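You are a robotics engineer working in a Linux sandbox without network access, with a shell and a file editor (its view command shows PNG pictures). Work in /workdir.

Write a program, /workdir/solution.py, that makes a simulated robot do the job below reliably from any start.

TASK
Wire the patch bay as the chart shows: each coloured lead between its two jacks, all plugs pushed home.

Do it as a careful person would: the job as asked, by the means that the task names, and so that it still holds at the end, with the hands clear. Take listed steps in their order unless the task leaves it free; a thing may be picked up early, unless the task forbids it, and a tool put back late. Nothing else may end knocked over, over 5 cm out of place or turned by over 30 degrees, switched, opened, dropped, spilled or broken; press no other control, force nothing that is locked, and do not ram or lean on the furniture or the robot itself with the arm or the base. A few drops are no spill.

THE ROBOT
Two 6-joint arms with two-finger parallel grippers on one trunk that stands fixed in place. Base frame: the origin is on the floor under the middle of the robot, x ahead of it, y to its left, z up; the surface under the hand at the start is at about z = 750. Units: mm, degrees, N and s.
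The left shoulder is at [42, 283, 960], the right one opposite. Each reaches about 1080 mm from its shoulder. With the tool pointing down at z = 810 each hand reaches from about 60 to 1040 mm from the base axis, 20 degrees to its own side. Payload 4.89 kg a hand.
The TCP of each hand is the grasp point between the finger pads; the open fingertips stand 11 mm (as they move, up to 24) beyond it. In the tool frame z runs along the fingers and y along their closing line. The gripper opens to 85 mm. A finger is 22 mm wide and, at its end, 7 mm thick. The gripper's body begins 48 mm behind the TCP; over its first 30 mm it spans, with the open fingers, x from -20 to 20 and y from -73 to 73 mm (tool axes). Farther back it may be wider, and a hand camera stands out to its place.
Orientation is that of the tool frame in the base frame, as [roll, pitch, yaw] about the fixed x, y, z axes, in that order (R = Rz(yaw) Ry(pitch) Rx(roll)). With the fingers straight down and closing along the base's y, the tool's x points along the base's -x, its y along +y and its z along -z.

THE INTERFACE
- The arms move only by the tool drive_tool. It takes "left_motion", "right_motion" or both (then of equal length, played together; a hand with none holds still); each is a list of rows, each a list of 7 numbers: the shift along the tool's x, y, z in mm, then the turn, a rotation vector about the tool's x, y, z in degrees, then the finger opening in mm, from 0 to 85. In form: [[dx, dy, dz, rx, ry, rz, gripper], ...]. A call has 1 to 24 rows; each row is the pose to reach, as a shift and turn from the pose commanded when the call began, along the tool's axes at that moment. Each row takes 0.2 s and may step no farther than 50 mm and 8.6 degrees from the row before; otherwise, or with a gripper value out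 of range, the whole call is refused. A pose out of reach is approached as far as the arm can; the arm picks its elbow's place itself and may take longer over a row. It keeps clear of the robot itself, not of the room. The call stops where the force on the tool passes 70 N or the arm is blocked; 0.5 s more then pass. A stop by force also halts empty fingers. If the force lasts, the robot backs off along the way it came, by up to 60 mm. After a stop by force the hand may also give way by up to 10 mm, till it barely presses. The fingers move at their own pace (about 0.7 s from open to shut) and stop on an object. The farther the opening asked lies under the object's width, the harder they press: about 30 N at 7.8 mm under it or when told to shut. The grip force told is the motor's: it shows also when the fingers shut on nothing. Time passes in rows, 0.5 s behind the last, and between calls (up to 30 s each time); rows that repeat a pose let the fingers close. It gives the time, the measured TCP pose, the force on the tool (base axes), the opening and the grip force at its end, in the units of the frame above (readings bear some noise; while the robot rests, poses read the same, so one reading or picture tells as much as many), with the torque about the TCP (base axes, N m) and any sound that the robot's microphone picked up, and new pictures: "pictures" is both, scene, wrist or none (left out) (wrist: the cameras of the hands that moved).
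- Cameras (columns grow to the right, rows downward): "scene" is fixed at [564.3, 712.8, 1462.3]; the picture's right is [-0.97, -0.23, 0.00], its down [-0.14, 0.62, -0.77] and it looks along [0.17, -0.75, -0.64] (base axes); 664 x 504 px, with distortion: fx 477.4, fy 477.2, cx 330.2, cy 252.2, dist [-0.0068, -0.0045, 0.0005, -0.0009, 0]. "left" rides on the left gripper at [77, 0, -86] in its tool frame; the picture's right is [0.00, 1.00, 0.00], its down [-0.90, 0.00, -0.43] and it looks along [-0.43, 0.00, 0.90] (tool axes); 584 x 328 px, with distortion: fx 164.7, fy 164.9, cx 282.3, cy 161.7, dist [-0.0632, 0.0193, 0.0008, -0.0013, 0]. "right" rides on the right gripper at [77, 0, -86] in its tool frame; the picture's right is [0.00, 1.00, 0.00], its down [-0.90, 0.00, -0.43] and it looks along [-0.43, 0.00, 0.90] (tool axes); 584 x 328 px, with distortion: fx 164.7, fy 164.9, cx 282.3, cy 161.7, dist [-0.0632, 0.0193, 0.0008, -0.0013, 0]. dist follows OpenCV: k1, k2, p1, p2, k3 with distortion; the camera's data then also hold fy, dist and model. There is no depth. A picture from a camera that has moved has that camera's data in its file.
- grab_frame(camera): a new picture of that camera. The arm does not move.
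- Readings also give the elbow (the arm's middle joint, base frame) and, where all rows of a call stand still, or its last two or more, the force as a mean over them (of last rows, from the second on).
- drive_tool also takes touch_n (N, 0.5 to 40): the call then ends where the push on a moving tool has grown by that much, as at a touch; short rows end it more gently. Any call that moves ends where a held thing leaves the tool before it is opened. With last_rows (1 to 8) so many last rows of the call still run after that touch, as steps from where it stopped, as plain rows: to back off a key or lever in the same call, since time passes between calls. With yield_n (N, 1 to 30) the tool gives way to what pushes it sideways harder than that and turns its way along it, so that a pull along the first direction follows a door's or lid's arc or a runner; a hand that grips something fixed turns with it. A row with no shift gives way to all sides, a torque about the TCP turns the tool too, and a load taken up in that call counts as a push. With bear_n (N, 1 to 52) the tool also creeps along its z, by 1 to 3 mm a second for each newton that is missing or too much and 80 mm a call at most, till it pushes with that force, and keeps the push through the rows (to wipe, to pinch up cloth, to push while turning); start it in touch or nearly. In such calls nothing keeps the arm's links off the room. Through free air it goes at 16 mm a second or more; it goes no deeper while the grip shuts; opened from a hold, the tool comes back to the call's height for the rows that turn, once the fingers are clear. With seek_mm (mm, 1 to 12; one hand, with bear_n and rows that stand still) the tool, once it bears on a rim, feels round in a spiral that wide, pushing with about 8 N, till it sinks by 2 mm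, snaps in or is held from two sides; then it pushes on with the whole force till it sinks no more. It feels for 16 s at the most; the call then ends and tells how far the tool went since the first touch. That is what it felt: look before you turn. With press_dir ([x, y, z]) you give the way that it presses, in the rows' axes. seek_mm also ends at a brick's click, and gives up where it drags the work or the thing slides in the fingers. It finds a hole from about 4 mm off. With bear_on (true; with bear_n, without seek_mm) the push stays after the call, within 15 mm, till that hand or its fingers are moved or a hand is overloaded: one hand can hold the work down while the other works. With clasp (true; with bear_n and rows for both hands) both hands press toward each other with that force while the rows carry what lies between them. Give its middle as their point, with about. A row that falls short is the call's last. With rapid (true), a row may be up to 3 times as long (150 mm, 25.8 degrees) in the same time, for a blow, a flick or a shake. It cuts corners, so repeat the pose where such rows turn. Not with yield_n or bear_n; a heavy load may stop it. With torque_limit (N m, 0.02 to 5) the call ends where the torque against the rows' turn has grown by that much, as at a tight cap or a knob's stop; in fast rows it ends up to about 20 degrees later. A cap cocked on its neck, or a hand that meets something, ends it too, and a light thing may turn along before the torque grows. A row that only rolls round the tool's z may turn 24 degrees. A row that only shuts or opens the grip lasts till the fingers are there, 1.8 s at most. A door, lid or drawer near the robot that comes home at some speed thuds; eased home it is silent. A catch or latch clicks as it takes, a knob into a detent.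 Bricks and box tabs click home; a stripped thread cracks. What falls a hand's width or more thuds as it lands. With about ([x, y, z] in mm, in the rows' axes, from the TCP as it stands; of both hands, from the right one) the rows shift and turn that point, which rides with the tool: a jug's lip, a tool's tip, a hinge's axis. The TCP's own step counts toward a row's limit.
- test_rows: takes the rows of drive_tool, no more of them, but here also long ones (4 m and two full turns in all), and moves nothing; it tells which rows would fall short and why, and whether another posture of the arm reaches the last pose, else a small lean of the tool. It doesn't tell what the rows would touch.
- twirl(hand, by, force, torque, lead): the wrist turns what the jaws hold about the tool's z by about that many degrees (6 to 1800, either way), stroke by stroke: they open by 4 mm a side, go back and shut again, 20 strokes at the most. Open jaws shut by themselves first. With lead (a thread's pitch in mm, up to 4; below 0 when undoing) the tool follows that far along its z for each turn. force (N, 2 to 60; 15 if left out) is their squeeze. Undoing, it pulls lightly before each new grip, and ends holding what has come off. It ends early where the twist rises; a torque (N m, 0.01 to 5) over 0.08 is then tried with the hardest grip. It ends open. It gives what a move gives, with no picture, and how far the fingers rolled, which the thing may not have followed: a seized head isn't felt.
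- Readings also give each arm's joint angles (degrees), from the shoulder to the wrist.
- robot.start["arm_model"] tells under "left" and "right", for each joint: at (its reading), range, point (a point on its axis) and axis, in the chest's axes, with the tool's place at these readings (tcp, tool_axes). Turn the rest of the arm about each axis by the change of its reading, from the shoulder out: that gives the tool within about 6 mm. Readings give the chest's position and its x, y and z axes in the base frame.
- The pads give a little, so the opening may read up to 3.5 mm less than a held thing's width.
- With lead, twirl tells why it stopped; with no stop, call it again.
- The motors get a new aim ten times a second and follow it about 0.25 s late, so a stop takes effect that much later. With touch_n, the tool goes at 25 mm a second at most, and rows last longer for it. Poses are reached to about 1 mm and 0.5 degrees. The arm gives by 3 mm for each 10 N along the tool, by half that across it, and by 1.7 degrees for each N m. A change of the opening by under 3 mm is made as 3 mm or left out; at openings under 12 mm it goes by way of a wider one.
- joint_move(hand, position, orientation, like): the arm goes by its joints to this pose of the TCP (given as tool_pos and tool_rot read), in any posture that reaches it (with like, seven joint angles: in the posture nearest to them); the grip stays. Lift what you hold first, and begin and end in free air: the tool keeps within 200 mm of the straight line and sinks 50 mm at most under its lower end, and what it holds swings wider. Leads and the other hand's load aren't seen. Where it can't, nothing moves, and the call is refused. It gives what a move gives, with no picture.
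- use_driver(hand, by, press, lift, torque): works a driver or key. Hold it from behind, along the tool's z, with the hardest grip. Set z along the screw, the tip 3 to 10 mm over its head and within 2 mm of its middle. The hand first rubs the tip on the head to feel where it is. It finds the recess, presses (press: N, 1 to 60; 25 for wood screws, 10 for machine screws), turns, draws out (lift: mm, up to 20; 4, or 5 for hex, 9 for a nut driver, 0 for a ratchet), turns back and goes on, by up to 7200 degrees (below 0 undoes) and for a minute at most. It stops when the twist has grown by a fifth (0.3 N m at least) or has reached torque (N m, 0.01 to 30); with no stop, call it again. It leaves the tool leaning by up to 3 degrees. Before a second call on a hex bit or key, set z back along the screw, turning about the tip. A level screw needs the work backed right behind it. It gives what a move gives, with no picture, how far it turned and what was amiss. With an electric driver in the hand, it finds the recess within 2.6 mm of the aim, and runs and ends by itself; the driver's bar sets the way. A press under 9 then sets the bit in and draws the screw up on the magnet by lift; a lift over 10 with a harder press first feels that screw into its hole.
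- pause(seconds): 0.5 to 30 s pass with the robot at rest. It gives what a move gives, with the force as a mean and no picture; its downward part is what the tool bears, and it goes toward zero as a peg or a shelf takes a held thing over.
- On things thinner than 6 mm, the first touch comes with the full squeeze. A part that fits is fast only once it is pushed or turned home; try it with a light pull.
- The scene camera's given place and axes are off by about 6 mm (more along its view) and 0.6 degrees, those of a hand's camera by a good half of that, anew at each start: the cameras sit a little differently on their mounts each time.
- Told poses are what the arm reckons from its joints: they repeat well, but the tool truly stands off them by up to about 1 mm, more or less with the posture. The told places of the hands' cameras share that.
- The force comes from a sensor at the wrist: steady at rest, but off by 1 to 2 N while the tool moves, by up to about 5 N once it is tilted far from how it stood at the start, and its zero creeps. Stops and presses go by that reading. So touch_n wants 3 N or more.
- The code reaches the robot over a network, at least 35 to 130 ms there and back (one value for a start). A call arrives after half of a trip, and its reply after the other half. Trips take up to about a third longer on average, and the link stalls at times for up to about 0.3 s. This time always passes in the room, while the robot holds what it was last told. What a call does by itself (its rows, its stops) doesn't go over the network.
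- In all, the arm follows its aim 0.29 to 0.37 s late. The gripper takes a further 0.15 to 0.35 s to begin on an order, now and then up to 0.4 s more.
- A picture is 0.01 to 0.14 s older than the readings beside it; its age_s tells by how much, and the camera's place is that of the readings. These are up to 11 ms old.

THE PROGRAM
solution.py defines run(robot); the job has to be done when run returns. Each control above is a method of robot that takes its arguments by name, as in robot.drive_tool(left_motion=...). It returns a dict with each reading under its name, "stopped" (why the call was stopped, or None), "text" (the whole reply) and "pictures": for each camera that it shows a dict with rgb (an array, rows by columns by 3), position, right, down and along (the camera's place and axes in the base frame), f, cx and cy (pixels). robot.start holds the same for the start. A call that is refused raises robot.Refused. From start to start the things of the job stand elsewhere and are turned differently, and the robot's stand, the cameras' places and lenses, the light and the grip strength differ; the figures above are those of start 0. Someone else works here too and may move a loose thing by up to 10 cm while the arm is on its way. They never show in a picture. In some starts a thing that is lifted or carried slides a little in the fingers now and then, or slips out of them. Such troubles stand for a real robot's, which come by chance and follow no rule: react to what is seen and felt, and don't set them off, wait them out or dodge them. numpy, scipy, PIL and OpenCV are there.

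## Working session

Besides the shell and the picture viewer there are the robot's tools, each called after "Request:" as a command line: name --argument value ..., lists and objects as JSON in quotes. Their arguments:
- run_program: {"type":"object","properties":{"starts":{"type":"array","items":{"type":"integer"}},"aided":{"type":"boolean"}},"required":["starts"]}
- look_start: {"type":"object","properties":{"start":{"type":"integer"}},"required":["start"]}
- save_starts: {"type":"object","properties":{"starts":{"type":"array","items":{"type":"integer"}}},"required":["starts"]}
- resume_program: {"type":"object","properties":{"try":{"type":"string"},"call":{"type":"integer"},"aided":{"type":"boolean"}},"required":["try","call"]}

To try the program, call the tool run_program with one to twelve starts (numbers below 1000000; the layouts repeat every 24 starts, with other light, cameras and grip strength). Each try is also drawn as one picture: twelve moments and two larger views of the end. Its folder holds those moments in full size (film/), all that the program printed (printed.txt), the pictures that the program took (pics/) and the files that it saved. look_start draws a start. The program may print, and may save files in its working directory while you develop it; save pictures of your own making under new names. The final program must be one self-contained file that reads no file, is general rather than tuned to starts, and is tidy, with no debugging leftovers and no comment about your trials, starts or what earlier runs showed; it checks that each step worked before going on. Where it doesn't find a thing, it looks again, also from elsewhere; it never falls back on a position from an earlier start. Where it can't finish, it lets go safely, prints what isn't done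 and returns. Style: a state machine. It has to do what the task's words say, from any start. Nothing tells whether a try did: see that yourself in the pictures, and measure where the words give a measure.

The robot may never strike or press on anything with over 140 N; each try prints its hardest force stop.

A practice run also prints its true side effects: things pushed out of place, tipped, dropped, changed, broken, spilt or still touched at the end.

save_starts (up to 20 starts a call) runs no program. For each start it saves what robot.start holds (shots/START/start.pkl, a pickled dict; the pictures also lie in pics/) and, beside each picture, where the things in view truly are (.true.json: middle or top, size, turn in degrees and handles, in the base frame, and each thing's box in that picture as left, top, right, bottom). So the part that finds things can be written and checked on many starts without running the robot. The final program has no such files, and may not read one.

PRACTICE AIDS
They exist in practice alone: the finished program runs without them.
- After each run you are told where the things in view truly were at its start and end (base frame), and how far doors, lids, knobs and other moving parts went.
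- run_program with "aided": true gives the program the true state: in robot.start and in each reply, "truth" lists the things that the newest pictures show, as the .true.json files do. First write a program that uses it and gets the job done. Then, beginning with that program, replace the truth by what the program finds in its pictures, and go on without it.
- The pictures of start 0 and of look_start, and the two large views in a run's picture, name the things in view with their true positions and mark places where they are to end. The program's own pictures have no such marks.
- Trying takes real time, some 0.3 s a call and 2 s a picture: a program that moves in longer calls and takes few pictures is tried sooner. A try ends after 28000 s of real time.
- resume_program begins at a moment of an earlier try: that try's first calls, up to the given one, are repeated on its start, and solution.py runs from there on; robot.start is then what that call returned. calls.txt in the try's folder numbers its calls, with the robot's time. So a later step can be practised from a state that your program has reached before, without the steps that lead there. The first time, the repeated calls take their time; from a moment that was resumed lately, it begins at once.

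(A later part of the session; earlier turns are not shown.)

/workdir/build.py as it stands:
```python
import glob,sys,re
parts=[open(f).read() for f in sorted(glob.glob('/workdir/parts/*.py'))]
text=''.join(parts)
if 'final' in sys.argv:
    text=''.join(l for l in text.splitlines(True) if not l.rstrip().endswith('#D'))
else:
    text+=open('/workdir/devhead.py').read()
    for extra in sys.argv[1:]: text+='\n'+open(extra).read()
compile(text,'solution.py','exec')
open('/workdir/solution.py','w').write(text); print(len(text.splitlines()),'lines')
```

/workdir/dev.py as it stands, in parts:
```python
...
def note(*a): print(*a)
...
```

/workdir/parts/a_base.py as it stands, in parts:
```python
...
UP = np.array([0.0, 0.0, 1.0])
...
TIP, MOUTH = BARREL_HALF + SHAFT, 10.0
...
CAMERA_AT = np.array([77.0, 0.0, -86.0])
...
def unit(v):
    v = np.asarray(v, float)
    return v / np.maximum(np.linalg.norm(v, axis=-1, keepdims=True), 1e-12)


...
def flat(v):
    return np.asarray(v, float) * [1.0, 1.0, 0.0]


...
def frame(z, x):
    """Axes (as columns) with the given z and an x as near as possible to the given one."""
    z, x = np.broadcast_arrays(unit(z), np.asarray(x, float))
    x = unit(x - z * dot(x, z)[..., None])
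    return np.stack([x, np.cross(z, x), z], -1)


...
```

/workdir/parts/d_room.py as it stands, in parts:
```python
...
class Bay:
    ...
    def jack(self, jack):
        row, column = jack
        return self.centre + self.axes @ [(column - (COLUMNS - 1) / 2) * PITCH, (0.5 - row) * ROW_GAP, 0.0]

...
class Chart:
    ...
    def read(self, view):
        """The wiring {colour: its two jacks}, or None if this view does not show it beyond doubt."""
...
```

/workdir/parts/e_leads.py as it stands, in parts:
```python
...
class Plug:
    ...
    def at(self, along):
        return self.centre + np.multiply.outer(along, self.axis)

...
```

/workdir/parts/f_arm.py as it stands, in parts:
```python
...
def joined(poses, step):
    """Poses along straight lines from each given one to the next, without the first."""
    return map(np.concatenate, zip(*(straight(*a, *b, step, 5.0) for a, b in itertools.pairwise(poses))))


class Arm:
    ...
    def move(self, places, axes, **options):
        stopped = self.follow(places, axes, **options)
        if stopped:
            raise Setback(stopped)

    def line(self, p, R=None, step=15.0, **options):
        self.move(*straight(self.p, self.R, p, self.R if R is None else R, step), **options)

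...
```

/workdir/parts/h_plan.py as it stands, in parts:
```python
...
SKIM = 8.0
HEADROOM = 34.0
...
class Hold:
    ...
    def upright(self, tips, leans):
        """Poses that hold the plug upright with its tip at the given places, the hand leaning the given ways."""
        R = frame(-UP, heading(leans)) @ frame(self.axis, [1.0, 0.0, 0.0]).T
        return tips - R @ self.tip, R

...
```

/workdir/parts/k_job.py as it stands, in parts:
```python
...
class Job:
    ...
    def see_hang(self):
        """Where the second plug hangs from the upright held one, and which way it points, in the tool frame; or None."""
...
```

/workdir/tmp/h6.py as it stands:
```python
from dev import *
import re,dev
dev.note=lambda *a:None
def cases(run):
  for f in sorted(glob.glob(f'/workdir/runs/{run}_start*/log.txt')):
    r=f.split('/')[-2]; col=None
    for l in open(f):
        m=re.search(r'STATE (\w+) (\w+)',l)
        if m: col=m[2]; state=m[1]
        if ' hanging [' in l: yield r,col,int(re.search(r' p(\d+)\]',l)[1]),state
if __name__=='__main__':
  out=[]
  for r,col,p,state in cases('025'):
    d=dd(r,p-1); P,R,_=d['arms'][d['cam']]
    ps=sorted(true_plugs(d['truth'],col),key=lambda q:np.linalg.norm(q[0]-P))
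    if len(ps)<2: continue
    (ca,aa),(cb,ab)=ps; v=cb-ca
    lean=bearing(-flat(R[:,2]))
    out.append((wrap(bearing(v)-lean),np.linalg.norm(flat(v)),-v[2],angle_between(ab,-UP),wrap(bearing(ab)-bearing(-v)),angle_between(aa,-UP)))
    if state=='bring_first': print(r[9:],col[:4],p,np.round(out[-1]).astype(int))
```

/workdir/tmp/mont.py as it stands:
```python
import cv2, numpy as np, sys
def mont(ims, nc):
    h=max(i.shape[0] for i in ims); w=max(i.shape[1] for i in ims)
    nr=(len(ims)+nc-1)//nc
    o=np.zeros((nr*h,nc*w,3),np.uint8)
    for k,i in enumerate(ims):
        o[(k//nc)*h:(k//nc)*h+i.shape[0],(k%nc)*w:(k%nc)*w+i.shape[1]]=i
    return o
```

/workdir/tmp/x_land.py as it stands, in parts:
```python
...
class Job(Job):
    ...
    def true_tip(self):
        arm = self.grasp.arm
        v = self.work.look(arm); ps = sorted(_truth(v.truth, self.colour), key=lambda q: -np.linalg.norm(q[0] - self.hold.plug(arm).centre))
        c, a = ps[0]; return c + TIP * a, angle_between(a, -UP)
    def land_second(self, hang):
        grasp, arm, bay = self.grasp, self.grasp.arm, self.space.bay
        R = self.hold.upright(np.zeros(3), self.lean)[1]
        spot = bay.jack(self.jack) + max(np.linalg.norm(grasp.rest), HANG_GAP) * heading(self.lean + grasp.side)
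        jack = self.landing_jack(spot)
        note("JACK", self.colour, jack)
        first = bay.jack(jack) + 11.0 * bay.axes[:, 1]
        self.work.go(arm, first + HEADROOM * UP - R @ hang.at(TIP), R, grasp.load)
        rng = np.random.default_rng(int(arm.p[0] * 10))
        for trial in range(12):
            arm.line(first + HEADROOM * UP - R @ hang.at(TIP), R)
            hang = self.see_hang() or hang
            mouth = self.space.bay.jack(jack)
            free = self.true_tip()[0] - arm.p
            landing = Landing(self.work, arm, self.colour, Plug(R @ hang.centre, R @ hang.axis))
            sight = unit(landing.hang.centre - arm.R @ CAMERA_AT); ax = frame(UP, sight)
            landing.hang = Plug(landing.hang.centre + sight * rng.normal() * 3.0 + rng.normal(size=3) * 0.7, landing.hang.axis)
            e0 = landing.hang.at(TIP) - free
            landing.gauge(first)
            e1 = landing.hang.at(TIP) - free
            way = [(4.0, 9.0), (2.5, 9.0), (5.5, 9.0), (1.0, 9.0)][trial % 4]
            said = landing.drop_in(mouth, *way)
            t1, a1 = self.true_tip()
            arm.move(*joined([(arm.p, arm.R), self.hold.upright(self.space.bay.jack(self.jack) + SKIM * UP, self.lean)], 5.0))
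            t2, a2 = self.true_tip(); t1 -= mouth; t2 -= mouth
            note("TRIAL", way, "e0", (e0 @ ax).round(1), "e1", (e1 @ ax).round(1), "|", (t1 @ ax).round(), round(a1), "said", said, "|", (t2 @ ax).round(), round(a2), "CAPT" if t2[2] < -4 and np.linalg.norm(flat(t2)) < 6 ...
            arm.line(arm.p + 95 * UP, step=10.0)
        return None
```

View /workdir/tmp/v.png

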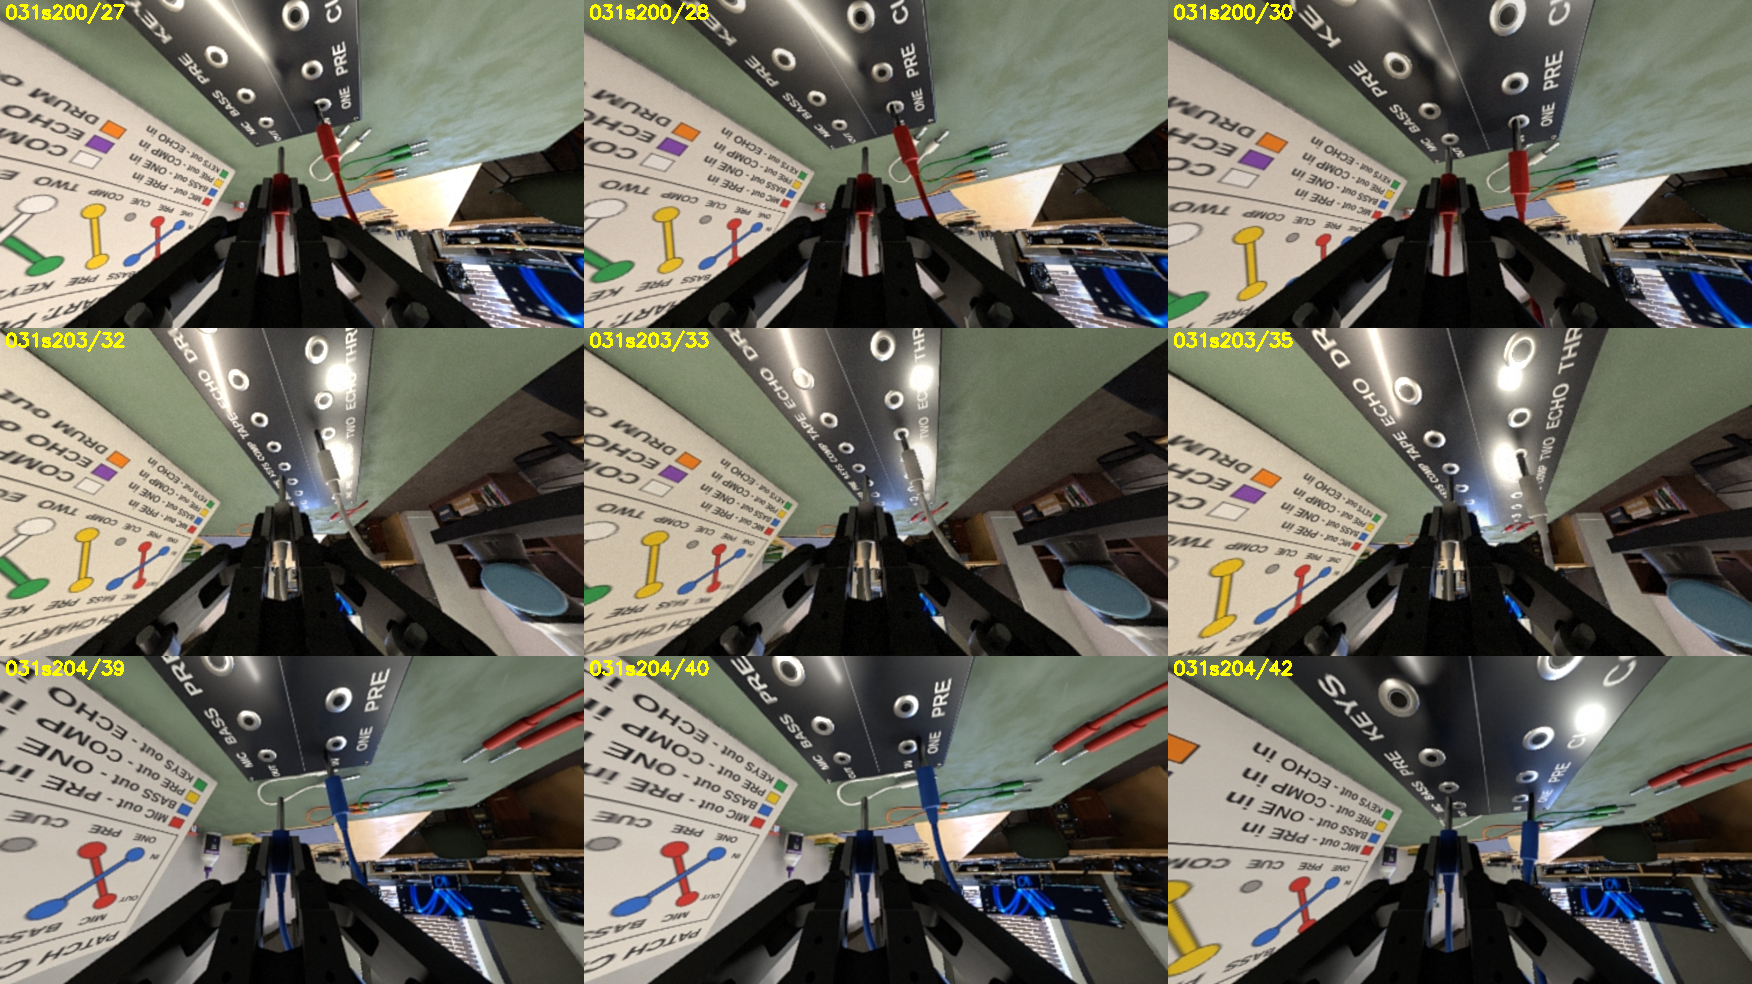

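```bash
cd /workdir && python3 - <<'EOF'
s=open('tmp/x_land.py').read()
i=s.index("        for trial in range(12):")
s=s[:i]+'''        for trial in range(16):
            arm.line(first + HEADROOM * UP - R @ hang.at(TIP), R)
            if trial % 4 == 0:
                hang = self.see_hang() or hang
                free = self.true_tip()[0] - arm.p
            mouth = self.space.bay.jack(jack)
            tip = R @ hang.at(TIP); sight = unit(tip - arm.R @ CAMERA_AT); ax = frame(UP, sight)
            tip = tip + sight * rng.normal() * 3.5 + rng.normal(size=3) * 1.0
            h = unit(flat(R @ hang.axis)); side = np.cross(UP, h)
            m = (trial + trial // 4) % 4
            if m == 0:
                pts = [-s * sight - 3 * UP + h * y * (-1) ** j + side * 9 * (-1) ** k for j, s in enumerate((6, 2, -2, -6)) for k, y in enumerate(np.arange(-6, 6.1, 2.0))]
            else:
                press, a, b = [(4, 10, 14), (8, 13, 19), (13, 17, 24)][m - 1]
                pts = [-s * sight - press * UP + h * y for s in np.arange(10, -10.1, -2.5) for y in (a, -b)]
            pts = [pts[0] + 14 * UP] + pts + [-12 * UP]
            arm.move(*joined([(arm.p, arm.R)] + [(mouth + q - tip, R) for q in pts], 6.0))
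            arm.move(*joined([(arm.p, arm.R), self.hold.upright(self.space.bay.jack(self.jack) + SKIM * UP, self.lean)], 5.0))
            t2, a2 = self.true_tip(); t2 -= mouth
            note("TRIAL", m, "e", ((tip - free) @ ax).round(1), "h", (h @ ax).round(1), "|", (t2 @ ax).round(), round(a2), "CAPT" if t2[2] < -4 and np.linalg.norm(flat(t2)) < 6 else "miss")
            arm.line(arm.p + 110 * UP, step=10.0)
        return None
'''
open('tmp/x_land.py','w').write(s)
EOF
python3 build.py tmp/x_abort.py tmp/x_land.py
```

```text
3043 lines
```

Request:
run_program --starts '[200,201,202,203,204,209]' --aided true

```text
start 200: the program ran to its end; ended at 680 s after 215 calls; force stops 0; side effects: red patch a is still touched; picture: runs/032_start200/film.png
truly, at the start (base frame, mm): red lead middle [596.0, 72.0, 762.0]; red plug middle [609.0, 164.0, 757.0], turned 161.0 degrees; red plug middle [647.0, 152.0, 757.0], turned 161.0 degrees; blue lead middle [868.0, -486.0, 762.0]; blue plug middle [952.0, -524.0, 757.0], turned 55.0 degrees; blue plug middle [930.0, -557.0, 757.0], turned 55.0 degrees; yellow lead middle [879.0, -455.0, 761.0]; yellow plug middle [961.0, -411.0, 757.0], turned 107.0 degrees; yellow plug middle [973.0, -449.0, 757.0], turned 108.0 degrees; green lead middle [882.0, 303.0, 762.0]; green plug middle [790.0, 285.0, 757.0], turned -91.0 degrees; green plug middle [790.0, 325.0, 757.0], turned -91.0 degrees; white lead middle [944.0, 237.0, 762.0]; white plug middle [881.0, 168.0, 757.0], turned -54.0 degrees; white plug middle [857.0, 201.0, 757.0], turned -54.0 degrees; purple lead middle [700.0, -352.0, 762.0]
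truly, at the end (base frame, mm): red lead middle [871.0, 40.0, 1015.0]; red plug middle [912.0, 26.0, 958.0], turned 42.0 degrees; red plug middle [872.0, 40.0, 903.0], turned 44.0 degrees; blue lead middle [868.0, -486.0, 762.0]; blue plug middle [952.0, -524.0, 757.0], turned 55.0 degrees; blue plug middle [930.0, -557.0, 757.0], turned 55.0 degrees; yellow lead middle [879.0, -455.0, 761.0]; yellow plug middle [961.0, -411.0, 757.0], turned 107.0 degrees; yellow plug middle [973.0, -449.0, 757.0], turned 108.0 degrees; green lead middle [882.0, 303.0, 762.0]; green plug middle [790.0, 285.0, 757.0], turned -91.0 degrees; green plug middle [790.0, 325.0, 757.0], turned -91.0 degrees; white lead middle [944.0, 237.0, 762.0]; white plug middle [881.0, 168.0, 757.0], turned -54.0 degrees; white plug middle [857.0, 201.0, 757.0], turned -54.0 degrees; purple lead middle [700.0, -352.0, 762.0]

start 201: the program ran to its end; ended at 767 s after 241 calls; force stops 0; side effects: yellow patch a is still touched; picture: runs/032_start201/film.png
truly, at the start (base frame, mm): red lead middle [682.0, 97.0, 762.0]; red plug middle [667.0, 189.0, 757.0], turned 177.0 degrees; red plug middle [707.0, 188.0, 757.0], turned 177.0 degrees; blue lead middle [734.0, -500.0, 762.0]; blue plug middle [824.0, -524.0, 757.0], turned 64.0 degrees; blue plug middle [807.0, -560.0, 757.0], turned 64.0 degrees; yellow lead middle [826.0, -475.0, 762.0]; yellow plug middle [918.0, -464.0, 757.0], turned 86.0 degrees; yellow plug middle [916.0, -504.0, 757.0], turned 86.0 degrees; green lead middle [932.0, 302.0, 762.0]; green plug middle [840.0, 285.0, 757.0], turned -91.0 degrees; green plug middle [840.0, 325.0, 757.0], turned -91.0 degrees; white lead middle [981.0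, 167.0, 762.0]; white plug middle [902.0, 119.0, 757.0], turned -70.0 degrees; white plug middle [888.0, 156.0, 757.0], turned -70.0 degrees; purple lead middle [754.0, -375.0, 762.0]
truly, at the end (base frame, mm): red lead middle [682.0, 97.0, 762.0]; red plug middle [667.0, 189.0, 757.0], turned 177.0 degrees; red plug middle [707.0, 188.0, 757.0], turned 177.0 degrees; blue lead middle [734.0, -500.0, 762.0]; blue plug middle [824.0, -524.0, 757.0], turned 64.0 degrees; blue plug middle [807.0, -560.0, 757.0], turned 64.0 degrees; yellow lead middle [857.0, -70.0, 1009.0]; yellow plug middle [898.0, -48.0, 954.0], turned 64.0 degrees; yellow plug middle [852.0, -68.0, 893.0], turned 74.0 degrees; green lead middle [932.0, 302.0, 762.0]; green plug middle [840.0, 285.0, 757.0], turned -91.0 degrees; green plug middle [840.0, 325.0, 757.0], turned -91.0 degrees; white lead middle [981.0, 167.0, 762.0]; white plug middle [902.0, 119.0, 757.0], turned -70.0 degrees; white plug middle [888.0, 156.0, 757.0], turned -70.0 degrees; purple lead middle [754.0, -375.0, 762.0]

start 202: the program ran to its end; ended at 728 s after 241 calls; force stops 0; side effects: green patch a is still touched; picture: runs/032_start202/film.png
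truly, at the start (base frame, mm): red lead middle [634.0, 230.0, 762.0]; red plug middle [671.0, 315.0, 757.0], turned 145.0 degrees; red plug middle [704.0, 293.0, 757.0], turned 145.0 degrees; blue lead middle [703.0, -617.0, 762.0]; blue plug middle [784.0, -572.0, 757.0], turned 107.0 degrees; blue plug middle [796.0, -610.0, 757.0], turned 107.0 degrees; yellow lead middle [797.0, -501.0, 762.0]; yellow plug middle [889.0, -489.0, 757.0], turned 86.0 degrees; yellow plug middle [887.0, -529.0, 757.0], turned 86.0 degrees; green lead middle [882.0, 253.0, 762.0]; green plug middle [790.0, 235.0, 757.0], turned -91.0 degrees; green plug middle [790.0, 275.0, 757.0], turned -91.0 degrees; white lead middle [988.0, 152.0, 762.0]; white plug middle [898.0, 130.0, 757.0], turned -88.0 degrees; white plug middle [896.0, 170.0, 757.0], turned -88.0 degrees; purple lead middle [785.0, -355.0, 762.0]
truly, at the end (base frame, mm): red lead middle [634.0, 230.0, 762.0]; red plug middle [671.0, 315.0, 757.0], turned 145.0 degrees; red plug middle [704.0, 293.0, 757.0], turned 145.0 degrees; blue lead middle [703.0, -617.0, 762.0]; blue plug middle [784.0, -572.0, 757.0], turned 107.0 degrees; blue plug middle [796.0, -610.0, 757.0], turned 107.0 degrees; yellow lead middle [797.0, -501.0, 762.0]; yellow plug middle [889.0, -489.0, 757.0], turned 86.0 degrees; yellow plug middle [887.0, -529.0, 757.0], turned 86.0 degrees; green lead middle [829.0, -97.0, 999.0]; green plug middle [879.0, -90.0, 954.0], turned 68.0 degrees; green plug middle [828.0, -97.0, 880.0], turned 69.0 degrees; white lead middle [988.0, 152.0, 762.0]; white plug middle [898.0, 130.0, 757.0], turned -88.0 degrees; white plug middle [896.0, 170.0, 757.0], turned -88.0 degrees; purple lead middle [785.0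, -355.0, 762.0]

start 203: the program ran to its end; ended at 758 s after 240 calls; force stops 0; side effects: white patch a is still touched; picture: runs/032_start203/film.png
truly, at the start (base frame, mm): red lead middle [699.0, 181.0, 762.0]; red plug middle [698.0, 274.0, 757.0], turned 168.0 degrees; red plug middle [737.0, 266.0, 757.0], turned 169.0 degrees; blue lead middle [673.0, -566.0, 762.0]; blue plug middle [755.0, -521.0, 757.0], turned 106.0 degrees; blue plug middle [767.0, -559.0, 757.0], turned 107.0 degrees; yellow lead middle [872.0, -494.0, 762.0]; yellow plug middle [963.0, -473.0, 757.0], turned 91.0 degrees; yellow plug middle [964.0, -513.0, 757.0], turned 91.0 degrees; green lead middle [932.0, 302.0, 762.0]; green plug middle [840.0, 285.0, 757.0], turned -91.0 degrees; green plug middle [840.0, 325.0, 757.0], turned -91.0 degrees; white lead middle [982.0, 212.0, 762.0]; white plug middle [889.0, 198.0, 757.0], turned -93.0 degrees; white plug middle [891.0, 238.0, 757.0], turned -93.0 degrees; purple lead middle [799.0, -348.0, 762.0]
truly, at the end (base frame, mm): red lead middle [699.0, 181.0, 762.0]; red plug middle [698.0, 274.0, 757.0], turned 168.0 degrees; red plug middle [737.0, 266.0, 757.0], turned 169.0 degrees; blue lead middle [673.0, -566.0, 762.0]; blue plug middle [755.0, -521.0, 757.0], turned 106.0 degrees; blue plug middle [767.0, -559.0, 757.0], turned 107.0 degrees; yellow lead middle [872.0, -494.0, 762.0]; green lead middle [932.0, 303.0, 761.0]; green plug middle [840.0, 285.0, 757.0], turned -91.0 degrees; green plug middle [840.0, 325.0, 757.0], turned -91.0 degrees; white lead middle [863.0, -108.0, 997.0]; white plug middle [912.0, -98.0, 958.0], turned 72.0 degrees; white plug middle [867.0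, -107.0, 876.0], turned 74.0 degrees; purple lead middle [799.0, -348.0, 762.0]; orange lead middle [1020.0, 369.0, 762.0]; orange plug middle [927.0, 367.0, 757.0], turned -101.0 degrees

start 204: the program ran to its end; ended at 750 s after 240 calls; force stops 0; side effects: blue patch a is still touched; picture: runs/032_start204/film.png
truly, at the start (base frame, mm): red lead middle [622.0, 89.0, 762.0]; red plug middle [645.0, 179.0, 757.0], turned 154.0 degrees; red plug middle [681.0, 162.0, 757.0], turned 154.0 degrees; blue lead middle [847.0, -494.0, 762.0]; blue plug middle [940.0, -487.0, 757.0], turned 83.0 degrees; blue plug middle [936.0, -526.0, 757.0], turned 83.0 degrees; yellow lead middle [655.0, -484.0, 762.0]; yellow plug middle [748.0, -483.0, 757.0], turned 79.0 degrees; yellow plug middle [741.0, -522.0, 757.0], turned 79.0 degrees; green lead middle [790.0, 276.0, 762.0]; green plug middle [699.0, 261.0, 757.0], turned -92.0 degrees; green plug middle [699.0, 301.0, 757.0], turned -92.0 degrees; white lead middle [964.0, 157.0, 762.0]; white plug middle [874.0, 136.0, 757.0], turned -88.0 degrees; white plug middle [872.0, 176.0, 757.0], turned -88.0 degrees; purple lead middle [698.0, -344.0, 762.0]
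truly, at the end (base frame, mm): red lead middle [622.0, 89.0, 762.0]; red plug middle [645.0, 179.0, 757.0], turned 154.0 degrees; red plug middle [681.0, 162.0, 757.0], turned 154.0 degrees; blue lead middle [872.0, 2.0, 1002.0]; blue plug middle [917.0, -12.0, 958.0], turned 48.0 degrees; blue plug middle [883.0, -9.0, 888.0], turned 46.0 degrees; yellow lead middle [655.0, -484.0, 762.0]; yellow plug middle [748.0, -483.0, 757.0], turned 79.0 degrees; yellow plug middle [741.0, -522.0, 757.0], turned 79.0 degrees; green lead middle [790.0, 276.0, 762.0]; green plug middle [699.0, 261.0, 757.0], turned -92.0 degrees; green plug middle [699.0, 301.0, 757.0], turned -92.0 degrees; white lead middle [964.0, 157.0, 762.0]; white plug middle [874.0, 136.0, 757.0], turned -88.0 degrees; white plug middle [872.0, 176.0, 757.0], turned -88.0 degrees; purple lead middle [698.0, -344.0, 762.0]

start 209: the program ran to its end; ended at 733 s after 238 calls; force stops 0; side effects: yellow patch a is still touched; yellow patch lead is still touched; picture: runs/032_start209/film.png
truly, at the start (base frame, mm): red lead middle [631.0, 42.0, 762.0]; red plug middle [621.0, 134.0, 757.0], turned 174.0 degrees; red plug middle [660.0, 131.0, 757.0], turned 174.0 degrees; blue lead middle [733.0, -641.0, 762.0]; blue plug middle [802.0, -579.0, 757.0], turned 120.0 degrees; blue plug middle [823.0, -613.0, 757.0], turned 120.0 degrees; yellow lead middle [807.0, -496.0, 762.0]; yellow plug middle [899.0, -487.0, 757.0], turned 84.0 degrees; yellow plug middle [896.0, -527.0, 757.0], turned 85.0 degrees; green lead middle [882.0, 252.0, 762.0]; green plug middle [790.0, 235.0, 757.0], turned -91.0 degrees; green plug middle [790.0, 275.0, 757.0], turned -91.0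 degrees; white lead middle [866.0, 116.0, 758.0]; white plug middle [775.0, 143.0, 757.0], turned -122.0 degrees; white plug middle [794.0, 178.0, 757.0], turned -119.0 degrees; purple lead middle [792.0, -433.0, 762.0]
truly, at the end (base frame, mm): red lead middle [631.0, 42.0, 762.0]; red plug middle [621.0, 134.0, 757.0], turned 174.0 degrees; red plug middle [660.0, 131.0, 757.0], turned 174.0 degrees; blue lead middle [733.0, -641.0, 762.0]; blue plug middle [802.0, -579.0, 757.0], turned 120.0 degrees; blue plug middle [823.0, -613.0, 757.0], turned 120.0 degrees; yellow lead middle [851.0, -47.0, 1007.0]; yellow plug middle [898.0, -41.0, 954.0], turned 57.0 degrees; yellow plug middle [853.0, -49.0, 893.0], turned 59.0 degrees; green lead middle [882.0, 252.0, 762.0]; green plug middle [790.0, 235.0, 757.0], turned -91.0 degrees; green plug middle [790.0, 275.0, 757.0], turned -91.0 degrees; white lead middle [866.0, 116.0, 758.0]; white plug middle [775.0, 143.0, 757.0], turned -122.0 degrees; white plug middle [794.0, 178.0, 757.0], turned -119.0 degrees; purple lead middle [792.0, -433.0, 760.0]
```

```bash
cd /workdir; for s in 200 201 202 203 204 209; do echo == $s; grep -E "JACK|TRIAL|SETBACK|CRASH" runs/032_start$s/log.txt | cut -d']' -f2- | sort -s -k2,2 | cut -c1-150; done
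```

```text
== 200
 TRIAL 0 e [-2.1 -1.1  0.8] h [-0.4 -0.9  0. ] | [ 2. -3. -9.] 5 CAPT
 TRIAL 0 e [ 0.6 -1.7  2.1] h [-0.4 -0.9  0. ] | [ 2. -3. -9.] 5 CAPT
 TRIAL 0 e [ 4.4 -1.7 -4.5] h [-0.4 -0.9  0. ] | [ 2. -2. -9.] 3 CAPT
 TRIAL 0 e [ 1.7  0.1 -5.4] h [-0.4 -0.9  0. ] | [ 7. -3.  0.] 8 miss
 TRIAL 1 e [ 1.4 -1.3 -4.8] h [-0.4 -0.9  0. ] | [ 2. -3. -9.] 4 CAPT
 TRIAL 1 e [ 6.5 -1.2 -5.8] h [-0.4 -0.9  0. ] | [  6. -22.  -0.] 11 miss
 TRIAL 1 e [ 5.5  0.7 -3.6] h [-0.4 -0.9  0. ] | [ 2. -3. -9.] 5 CAPT
 TRIAL 1 e [ 5.5 -0.2 -7.1] h [-0.4 -0.9  0. ] | [ 3. -2. -9.] 4 CAPT
 TRIAL 2 e [ 6.2 -0.6 -8.2] h [-0.4 -0.9  0. ] | [ 2. -3. -9.] 4 CAPT
 TRIAL 2 e [ 1.9 -0.3 -3.5] h [-0.4 -0.9  0. ] | [ 2. -1. -9.] 2 CAPT
 TRIAL 2 e [ 3.1 -1.5 -2. ] h [-0.4 -0.9  0. ] | [ 2. -4. -9.] 5 CAPT
 TRIAL 2 e [ 2.5 -1.3 -3.9] h [-0.4 -0.9  0. ] | [ 2. -3. -9.] 4 CAPT
 TRIAL 3 e [ 4.2 -1.6 -6.2] h [-0.4 -0.9  0. ] | [ 2. -3. -9.] 5 CAPT
 TRIAL 3 e [ 1.9 -0.8 -5.4] h [-0.4 -0.9  0. ] | [ 1. -2. -9.] 3 CAPT
 TRIAL 3 e [ 7.1 -0.4 -8.8] h [-0.4 -0.9  0. ] | [ 2. -3. -9.] 5 CAPT
 TRIAL 3 e [ 2.2  1.2 -2.8] h [-0.4 -0.9  0. ] | [ 3. -2. -9.] 4 CAPT
 JACK red (1, 0)
== 201
 TRIAL 0 e [-1.6  0.9 -0.7] h [-0.7 -0.7  0. ] | [ 1. -1. -9.] 1 CAPT
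 TRIAL 0 e [ 6.5  0.2 -6.3] h [-0.7 -0.7  0. ] | [-4. -7.  0.] 7 miss
 TRIAL 0 e [ 1.8 -1.7 -3.8] h [-0.6 -0.8  0. ] | [ 1. -1. -9.] 2 CAPT
 TRIAL 0 e [ 4.7  0.1 -4.8] h [-0.4 -0.9  0. ] | [-1. -9.  0.] 4 miss
 TRIAL 1 e [ 6.8 -1.4 -6.5] h [-0.7 -0.7  0. ] | [ 1. -1. -9.] 2 CAPT
 TRIAL 1 e [ 6.1  1.6 -7.7] h [-0.7 -0.7  0. ] | [ -7. -13.  -0.] 10 miss
 TRIAL 1 e [ 4.2 -0.6 -5.1] h [-0.6 -0.8  0. ] | [-12.  -9.   0.] 8 miss
 TRIAL 1 e [ 3.1 -0.2 -2.2] h [-0.4 -0.9  0. ] | [ 0. -1. -9.] 1 CAPT
 TRIAL 2 e [ 1.6 -0.2 -2.9] h [-0.7 -0.7  0. ] | [ 1. -1. -9.] 2 CAPT
 TRIAL 2 e [ 4.  -0.8 -6.3] h [-0.7 -0.7  0. ] | [ 2. -1. -9.] 1 CAPT
 TRIAL 2 e [ 2.6  1.5 -0.2] h [-0.6 -0.8  0. ] | [-0. -2. -9.] 2 CAPT
 TRIAL 2 e [ 2.8 -0.5 -2.8] h [-0.4 -0.9  0. ] | [-1. -1. -9.] 2 CAPT
 TRIAL 3 e [ 3.3 -0.  -1.6] h [-0.7 -0.7  0. ] | [ 1. -1. -9.] 2 CAPT
 TRIAL 3 e [ 2.7 -1.6 -1.4] h [-0.7 -0.7  0. ] | [ 1. -1. -9.] 2 CAPT
 TRIAL 3 e [ 2.6 -1.3 -5.4] h [-0.6 -0.8  0. ] | [ 1. -1. -9.] 2 CAPT
 TRIAL 3 e [ 2.7 -0.5 -4.8] h [-0.4 -0.9  0. ] | [-1. -1. -9.] 1 CAPT
 JACK yellow (1, 2)
== 202
 TRIAL 0 e [0.1 0.9 2.2] h [-0.6 -0.8  0. ] | [-0. -2. -9.] 2 CAPT
 TRIAL 0 e [-2.2  0.8  3.7] h [-0.6 -0.8  0. ] | [  6. -12.  -0.] 10 miss
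 TRIAL 0 e [-0.9  0.9  2.7] h [-0.7 -0.7  0. ] | [-0. -2. -9.] 2 CAPT
 TRIAL 0 e [ 0.9 -4.   0.4] h [-0.7 -0.7  0. ] | [ 0. -1. -9.] 1 CAPT
 TRIAL 1 e [ 0.7 -1.3 -0.4] h [-0.6 -0.8  0. ] | [ -4. -12.  -0.] 11 miss
 TRIAL 1 e [-2.9 -1.3  2.4] h [-0.6 -0.8  0. ] | [ 0. -2. -9.] 2 CAPT
 TRIAL 1 e [ 1.1 -0.   3.1] h [-0.7 -0.7  0. ] | [ -8. -15.  -0.] 18 miss
 TRIAL 1 e [ 2.9 -3.8 -2.5] h [-0.7 -0.7  0. ] | [ 0. -6.  0.] 15 miss
 TRIAL 2 e [2.9 1.4 1.1] h [-0.6 -0.8  0. ] | [-0. -2. -9.] 2 CAPT
 TRIAL 2 e [-1.3  0.2  3.1] h [-0.6 -0.8  0. ] | [-0. -4. -9.] 4 CAPT
 TRIAL 2 e [ 2.2  0.8 -0.3] h [-0.7 -0.7  0. ] | [-0. -2. -9.] 2 CAPT
 TRIAL 2 e [ 2.  -5.6 -1.7] h [-0.7 -0.7  0. ] | [ 0. -1. -9.] 1 CAPT
 TRIAL 3 e [0.7 1.5 0.2] h [-0.6 -0.8  0. ] | [-0. -2. -9.] 2 CAPT
 TRIAL 3 e [-1.9 -0.3  2.6] h [-0.6 -0.8  0. ] | [-0. -3. -9.] 2 CAPT
 TRIAL 3 e [-0.5  0.4  2.4] h [-0.7 -0.7  0. ] | [-0. -2. -9.] 2 CAPT
 TRIAL 3 e [ 0.7 -5.9 -0.4] h [-0.7 -0.7  0. ] | [-0. -2. -9.] 2 CAPT
 JACK green (1, 3)
== 203
 TRIAL 0 e [ 1.  -1.1 -3.4] h [-0.6 -0.8  0. ] | [ 1. -3. -9.] 5 CAPT
 TRIAL 0 e [-21.4  -2.6  23. ] h [-0.1 -1.   0. ] | [22. -2.  0.] 4 miss
 TRIAL 0 e [ 9.7 -3.3 20.2] h [-0.7 -0.7  0. ] | [ -3. -23.  -0.] 23 miss
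 TRIAL 0 e [ 7.9 -5.1 23.2] h [-0.6 -0.8  0. ] | [ 0. -1. -9.] 2 CAPT
 TRIAL 1 e [ 4.  -0.8 -6.7] h [-0.6 -0.8  0. ] | [ -9. -15.   1.] 26 miss
 TRIAL 1 e [-15.2  -5.   15.7] h [-0. -1.  0.] | [11. -3.  0.] 15 miss
 TRIAL 1 e [ 6.  -5.  19.9] h [-0.7 -0.7  0. ] | [-14. -18.   1.] 29 miss
 TRIAL 1 e [ 7.8 -3.1 26.5] h [-0.6 -0.8  0. ] | [ -8. -21.   1.] 32 miss
 TRIAL 2 e [-1.7  0.  -2.7] h [-0.6 -0.8  0. ] | [ -8. -19.   0.] 28 miss
 TRIAL 2 e [-15.4  -4.7  15. ] h [-0. -1.  0.] | [15.  3. -0.] 13 miss
 TRIAL 2 e [ 7.5 -4.  21.6] h [-0.7 -0.7  0. ] | [-14. -18.   1.] 29 miss
 TRIAL 2 e [ 5.4 -5.1 30.2] h [-0.6 -0.8  0. ] | [ -5. -21.   0.] 25 miss
 TRIAL 3 e [-0.2  0.7 -2.8] h [-0.6 -0.8  0. ] | [-10. -25.   0.] 27 miss
 TRIAL 3 e [-16.3  -5.8  18.9] h [-0. -1.  0.] | [15. -5.  0.] 9 miss
 TRIAL 3 e [ 7.2 -1.3 21. ] h [-0.7 -0.7  0. ] | [-14. -23.   1.] 29 miss
 TRIAL 3 e [ 8.3 -4.8 26. ] h [-0.6 -0.8  0. ] | [-17. -26.   1.] 32 miss
 JACK white (1, 4)
== 204
 TRIAL 0 e [ 1.4 -0.3 -0.4] h [-0.5 -0.9  0. ] | [-1. -3. -9.] 2 CAPT
 TRIAL 0 e [ 3.6 -4.3 -4. ] h [-0.6 -0.8  0. ] | [-1. -2. -9.] 2 CAPT
 TRIAL 0 e [ 6.9 -1.2 -5.4] h [-0.7 -0.7  0. ] | [-13.  -8.   0.] 6 miss
 TRIAL 0 e [ 1.  -0.8 -0. ] h [-0.6 -0.8  0. ] | [-1. -2. -9.] 1 CAPT
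 TRIAL 1 e [ 2.  -1.2 -2. ] h [-0.5 -0.8  0. ] | [-1. -3. -9.] 2 CAPT
 TRIAL 1 e [ 5.2 -0.9 -3.2] h [-0.6 -0.8  0. ] | [-1. -2. -9.] 2 CAPT
 TRIAL 1 e [ 3.5 -2.1 -1.8] h [-0.7 -0.7  0. ] | [-8. -1.  0.] 16 miss
 TRIAL 1 e [ 6.7 -1.  -5.8] h [-0.6 -0.8  0. ] | [-2. -1. -9.] 2 CAPT
 TRIAL 2 e [-0.3  1.2 -0.3] h [-0.5 -0.9  0. ] | [-1. -3. -9.] 2 CAPT
 TRIAL 2 e [-0.6 -3.   2.3] h [-0.6 -0.8  0. ] | [-1. -2. -9.] 2 CAPT
 TRIAL 2 e [ 5.1 -1.2 -4.4] h [-0.7 -0.7  0. ] | [-1. -1. -9.] 2 CAPT
 TRIAL 2 e [ 1.9 -1.5  0.7] h [-0.6 -0.8  0. ] | [-1. -1. -9.] 2 CAPT
 TRIAL 3 e [ 1.2 -0.3 -2.5] h [-0.5 -0.9  0. ] | [-13.  -7.   1.] 10 miss
 TRIAL 3 e [ 0.8 -1.2  1.3] h [-0.6 -0.8  0. ] | [-1. -2. -9.] 2 CAPT
 TRIAL 3 e [ 7.6 -0.2 -4.2] h [-0.7 -0.7  0. ] | [-12.  -6.  -0.] 10 miss
 TRIAL 3 e [ 0.9 -0.6  2.2] h [-0.6 -0.8  0. ] | [-1. -2. -9.] 1 CAPT
 JACK blue (1, 0)
== 209
 TRIAL 0 e [ 3.8 -1.5 -6. ] h [-0.6 -0.8  0. ] | [ 0. -1. -9.] 2 CAPT
 TRIAL 0 e [ 15.8  -2.1 -16.6] h [-0.7 -0.7  0. ] | [-20. -12.   0.] 19 miss
 TRIAL 0 e [ 8.  -1.5 -9.7] h [-0.5 -0.9  0. ] | [-9. -9.  0.] 7 miss
 TRIAL 0 e [-2.8 -3.   8.1] h [ 0.1 -1.   0. ] | [-0. -1. -9.] 2 CAPT
 TRIAL 1 e [ 8.2 -0.7 -6.8] h [-0.6 -0.8  0. ] | [ -8. -15.   0.] 16 miss
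 TRIAL 1 e [ 4.7  0.1 -5.6] h [-0.7 -0.7  0. ] | [ 1. -1. -9.] 2 CAPT
 TRIAL 1 e [ 6.3 -1.1 -7.6] h [-0.5 -0.9  0. ] | [-0. -1. -9.] 1 CAPT
 TRIAL 1 e [-1.  -2.5  3.3] h [ 0.1 -1.   0. ] | [-0. -2. -0.] 12 miss
 TRIAL 2 e [ 4.2 -1.6 -5.5] h [-0.6 -0.8  0. ] | [ 0. -1. -9.] 2 CAPT
 TRIAL 2 e [ 9.8 -1.1 -9.6] h [-0.7 -0.7  0. ] | [ -8. -13.   1.] 17 miss
 TRIAL 2 e [ 8.  -1.6 -9.2] h [-0.5 -0.9  0. ] | [-0. -1. -9.] 2 CAPT
 TRIAL 2 e [-0.3 -1.2  4.9] h [ 0.1 -1.   0. ] | [-2. -2. -0.] 12 miss
 TRIAL 3 e [ 4.8 -0.2 -6. ] h [-0.6 -0.8  0. ] | [ 0. -1. -9.] 2 CAPT
 TRIAL 3 e [ 11.3  -1.3 -11.4] h [-0.7 -0.7  0. ] | [-10. -13.   1.] 17 miss
 TRIAL 3 e [  9.3  -1.4 -11.2] h [-0.5 -0.9  0. ] | [-16.  -9.  -0.] 12 miss
 TRIAL 3 e [-0.8 -2.8  1.2] h [ 0.1 -1.   0. ] | [-0. -1. -9.] 2 CAPT
 JACK yellow (1, 2)
```

```bash
cd /workdir && grep -E "hanging|in hand" runs/032_start203/log.txt | cut -c1-200; grep -E "hanging" runs/031_start203/log.txt runs/032_start209/log.txt | cut -c1-200; cat dev.py | head -70; cat tmp/h10.py
```

```text
[ 207.0 c78 p27]    in hand TRUE along 1.2 off [ 0.5 -0.1  0. ] ang 1.0
[ 207.0 c79 p28]    hanging [-46.  -4. -60.] [-84.   0.   3.] 0.71 0.78 TRUE along 2.6 off [ 0.5  2.1 -0. ] ang 0.4
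[ 212.7 c83 p29]    in hand TRUE along 1.2 off [-0.1 -0.4 -0. ] ang 1.3
[ 212.7 c84 p30]    hanging [-47.  -4. -62.] [-88.    0.    7.5] 0.62 0.66 TRUE along 4.4 off [-1.2  3.7 -0.4] ang 0.7
[ 348.7 c123 p36]    in hand TRUE along 0.9 off [0.5 0.1 0. ] ang 0.3
[ 348.7 c124 p37]    hanging [-37. -28. -60.] [-53.    0.    4.5] 0.65 0.4 TRUE along -14.5 off [ 13.9 -20.3   3.7] ang 5.1
[ 486.9 c163 p43]    in hand TRUE along 1.8 off [ 0.2 -0.   0. ] ang 0.4
[ 486.9 c164 p44]    hanging [-46.  -1. -58.] [-90.   -0.5   7. ] 0.55 0.57 TRUE along -20.2 off [ 6.3 10.9  0.6] ang 1.8
[ 623.9 c203 p50]    in hand TRUE along 0.8 off [-0.2  0.1 -0. ] ang 0.9
[ 623.9 c204 p51]    hanging [-44.  -1. -52.] [-88.    1.   -4.5] 0.55 0.62 TRUE along -25.9 off [8.3 7.  1.3] ang 2.0
runs/031_start203/log.txt:[ 198.1 c77 p28]    hanging [-46.  -4. -60.] [-86.    0.    4.5] 0.73 0.76 TRUE along 2.0 off [ 0.4  1.4 -0. ] ang 0.4
runs/031_start203/log.txt:[ 203.5 c82 p30]    hanging [-47.  -2. -62.] [-91.   0.   8.] 0.56 0.66 TRUE along 4.7 off [-0.6  4.4 -0.4] ang 1.0
runs/031_start203/log.txt:[ 230.8 c97 p37]    hanging [-48.  -2. -76.] [-88.   -3.5  19.5] 0.64 0.74 TRUE along 5.8 off [-1.5  6.7 -0.7] ang 1.4
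runs/031_start203/log.txt:[ 258.1 c112 p44]    hanging [-47.  -7. -75.] [-81.   -4.5  19.5] 0.65 0.8 TRUE along 3.6 off [-0.6  1.6 -0.2] ang 1.3
runs/031_start203/log.txt:[ 285.4 c127 p51]    hanging [-54.  -9. -67.] [-80.   5.  10.] 0.59 0.74 TRUE along -12.1 off [-13.7  -2.3  -3.6] ang 5.2
runs/031_start203/log.txt:[ 312.9 c142 p58]    hanging [-48.  -7. -80.] [-82.  -5.  25.] 0.71 0.79 TRUE along 3.6 off [-1.4  2.1 -0.4] ang 1.4
runs/031_start203/log.txt:[ 340.4 c157 p65]    hanging [-47.  -7. -80.] [-82.  -6.  25.] 0.67 0.83 TRUE along 3.9 off [ 0.1  2.8 -0.1] ang 0.8
runs/031_start203/log.txt:[ 368.6 c172 p72]    hanging [-47.  -8. -81.] [-81.  -6.  26.] 0.72 0.82 TRUE along 4.3 off [-0.   1.  -0.1] ang 0.6
runs/031_start203/log.txt:[ 396.4 c187 p79]    hanging [-48.  -9. -82.] [-80.   -6.   27.5] 0.71 0.82 TRUE along 4.2 off [0.5 0.6 0.1] ang 0.5
runs/031_start203/log.txt:[ 424.9 c202 p86]    hanging [-48.  -7. -82.] [-82.  -6.  26.] 0.7 0.85 TRUE along 4.0 off [ 0.7  2.5 -0. ] ang 0.9
runs/031_start203/log.txt:[ 452.8 c217 p93]    hanging [-48.  -9. -83.] [-80.  -5.  26.] 0.71 0.81 TRUE along 4.0 off [-0.1  1.5 -0.1] ang 0.6
runs/031_start203/log.txt:[ 480.7 c232 p100]    hanging [-48.  -8. -82.] [-81.  -6.  26.] 0.64 0.82 TRUE along 3.0 off [-0.5  2.4 -0.3] ang 1.5
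runs/031_start203/log.txt:[ 509.2 c247 p107]    hanging [-36. -29. -60.] [-54.  -1.   6.] 0.57 0.45 TRUE along -15.3 off [ 12.9 -20.6   3.9] ang 5.9
runs/032_start209/log.txt:[ 207.6 c77 p28]    hanging [-42.  15. -62.] [-84.   -2.5   6. ] 1.03 0.33 TRUE along 4.5 off [ 1.   4.7 -0.4] ang 1.2
runs/032_start209/log.txt:[ 212.4 c82 p30]    hanging [-42.  15. -63.] [-84.   -2.5   6. ] 1.04 0.77 TRUE along 5.2 off [ 0.8  6.  -0.6] ang 1.5
runs/032_start209/log.txt:[ 341.1 c122 p37]    hanging [-40.  22. -69.] [-93.   -5.   15.5] 0.92 0.66 TRUE along 8.9 off [-0.5 14.3 -2. ] ang 3.4
runs/032_start209/log.txt:[ 471.8 c162 p44]    hanging [-43.  10. -68.] [-79.  -6.  13.] 1.03 0.64 TRUE along 6.8 off [-0.1  8.2 -0.9] ang 1.9
runs/032_start209/log.txt:[ 602.1 c202 p51]    hanging [-43. -17. -58.] [-45.   0.   2.] 1.03 -0.03 TRUE along -3.7 off [ 2.6 -8.8  1.6] ang 5.8
import glob,sys,pickle,json,time
def note(*a): print(*a)
for f in sorted(glob.glob('/workdir/parts/*.py')): exec(compile(open(f).read(),f,'exec'))
sys.path.insert(0,'/workdir/tmp')
from mont import mont
np.set_printoptions(suppress=True,linewidth=160,legacy="1.25")
def start_views(s):
    st=pickle.load(open(f'/workdir/shots/{s}/start.pkl','rb'))
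    return st,[View(Camera(n,st['pictures'][n]),st['pictures'][n],None if n=='scene' else 85) for n in ('scene','left','right')]
def ld(run,n): return pickle.load(open(glob.glob(f'/workdir/runs/{run}*')[0]+f'/{n}.pkl','rb'))
def bgr(v): return np.ascontiguousarray((np.clip(v.rgb,0,1)*255).astype(np.uint8)[...,::-1])
class Fake:
    def __init__(s,st): s.start=st
def put(arm,p,R):
    arm.read({arm.name+'_tool_pos':p,arm.name+'_tool_rot':Rotation.from_matrix(R).as_euler('xyz',degrees=True),arm.name+'_ft_force':[0,0,0],arm.name+'_gripper_width':28})
def fake_space(s):
    st,vs=start_views(s); T=Table(vs); V=vs[0]; arms=[Arm(Fake(st),n) for n in ('left','right')]; sp=Space(arms,T,np.array(st["pictures"]["scene"]["position"]))
    sp.chart=search_chart(V,T.point(T.front+400,(T.left+T.right)/2),360,bearing(T.axes[:,0])-90+np.arange(-40,41,2.))[0]
    sp.bay=search_bay([V],T.point(T.front+280,(T.left+T.right)/2),300,bearing(T.axes[:,0])-90+np.arange(-35,36,1.),{})[0]
    sp.mark(V)
    for a in arms: put(a,*sp.rest_pose(a))
    return sp,V,sp.chart.read(V)
def draw(v,leads={},plugs=(),scale=1.0):
    im=cv2.resize(bgr(v),None,fx=scale,fy=scale,interpolation=cv2.INTER_CUBIC)
    def px(p): return tuple(np.clip((v.project(p)+.5)*scale-.5,-5000,5000).round().astype(int).tolist())
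    ps=list(plugs)
    for c,l in leads.items():
        for b in l.cord: cv2.circle(im,px(b[:3]),1,(255,0,255),-1)
        ps+=l.plugs
    for p in ps:
        cv2.line(im,px(p.at(-16.)),px(p.at(16.)),(255,255,0),1); cv2.circle(im,px(p.at(TIP)),2,(0,255,255),1)
    return im
def cmp_plug(p,truth):
    if not truth: return None
    c,a=min(truth,key=lambda q:np.linalg.norm(q[0]-p.centre)); d=p.centre-c; al=d@a
    return f'along {al:.1f} off {(d-al*a).round(1)} ang {angle_between(a,p.axis):.1f} score {p.score:.2f}'
def rundir(run): return (glob.glob(f'/workdir/runs/{run}')+sorted(glob.glob(f'/workdir/runs/{run}*')))[0]
def dd(run,n):
    r=rundir(run); d=pickle.load(open(f'{r}/d/{n:03d}.pkl','rb')); d['rgb']=cv2.imread(f'{r}/d/{n:03d}.png')[...,::-1].copy(); return d
def restore(run,n):
    """space with the state at picture n"""
    d=dd(run,n); s=int(rundir(run).split('start')[-1].split('_')[0])
    st=pickle.load(open(f'/workdir/shots/{s%24}/start.pkl','rb'))
    T=Table.__new__(Table); vars(T).update(d['table'])
    arms=[Arm(Fake(st),k) for k in ('left','right')]; sp=Space(arms,T,np.array(st["pictures"]["scene"]["position"]))
    sp.bay=Bay(*d['bay']); sp.chart=Chart(*d['chart']); sp.seated=d['seated']; sp.loose={c:Plug(*v) for c,v in d['loose'].items()}
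    sp.sags={c:Sag(*v) for c,v in d.get('sags',{}).items()}
    sp.lying={c:Lead(cord,[Plug(*p) for p in ps]) for c,(cord,ps) in d['lying'].items()}
    for _ in range(2):
        for a in arms: put(a,*sp.rest_pose(a)); a.stand_by()
    for a in arms: put(a,*d['arms'][a.name][:2]); a.width=d['arms'][a.name][2]
    return sp
def rview(run,n,sp=None):
    d=dd(run,n); cam=Camera(d['cam'],d); cam.mount=d['mount']; cam.gain=d['gain']; cam.mat_share=2.; cam.mat_level=d['mat_level']
    v=View(cam,d,None if d['cam']=='scene' else d['arms'][d['cam']][2]); v.truth=d['truth']; v.n=n; v.d=d
    if sp:
        keep=[(a.p,a.R,a.width) for a in sp.arms]
        for a in sp.arms: put(a,*d['arms'][a.name][:2])
        sp.mark(v,next((a for a in sp.arms if a.name==d['cam']),None))
        for a,k in zip(sp.arms,keep): put(a,*k[:2]); a.width=k[2]
    return v
W={'red': [(0, 0), (1, 1)], 'blue': [(0, 1), (1, 0)], 'yellow': [(0, 2), (1, 3)], 'green': [(0, 3), (1, 5)], 'white': [(0, 4), (1, 4)], 'purple': [(0, 6), (1, 7)], 'orange': [(0, 7), (1, 6)]}
BGR={'red':(0,0,255),'blue':(255,80,0),'yellow':(0,230,230),'green':(0,180,0),'white':(255,255,255),'purple':(200,0,160),'orange':(0,130,255)}
def topmap(sp,extra=(),sc=1.0):
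    T=sp.table; im=np.full((int(760*sc),int(1400*sc),3),60,np.uint8)
    def px(p): q=np.asarray(p)@T.axes; return int((T.left+30-q[1])*sc),int((T.front+680-q[0])*sc)
    cv2.rectangle(im,px(T.point(T.front,T.left)),px(T.point(T.back,T.right)),(90,110,90),-1)
    for b in sp.fixtures():
        for p in b.rim(4.): cv2.circle(im,px(p),1,(0,0,0),-1)
    for j in JACKS: cv2.circle(im,px(sp.bay.jack(j)),int(6*sc),BGR.get(sp.seated.get(j),(150,150,150)),-1 if j in sp.seated else 1)
from h6 import *
data=pickle.load(open('/workdir/tmp/h8.pkl','rb')); res=[]; part=int(sys.argv[1])
for r,col,p,state in data[part::2]:
    sp=restore(r,p-1); c=rview(r,p-1,sp); w=rview(r,p,sp)
    P,R,_=c.d['arms'][c.d['cam']]
    (ca,aa),(cb,ab)=sorted(true_plugs(c.truth,col),key=lambda q:np.linalg.norm(q[0]-P))
    held=Plug(ca,-UP); ax=frame(UP,-flat(R[:,2])); q=hanging_plug(c,w,col,held)
    e=(q.at(TIP)-cb-TIP*ab)@ax if q else np.full(3,np.nan)
    res.append((r,col,p,state,np.array([e]*5),q.score if q else 0))
pickle.dump(res,open(f'/workdir/tmp/h8_{part}.pkl','wb'))
```

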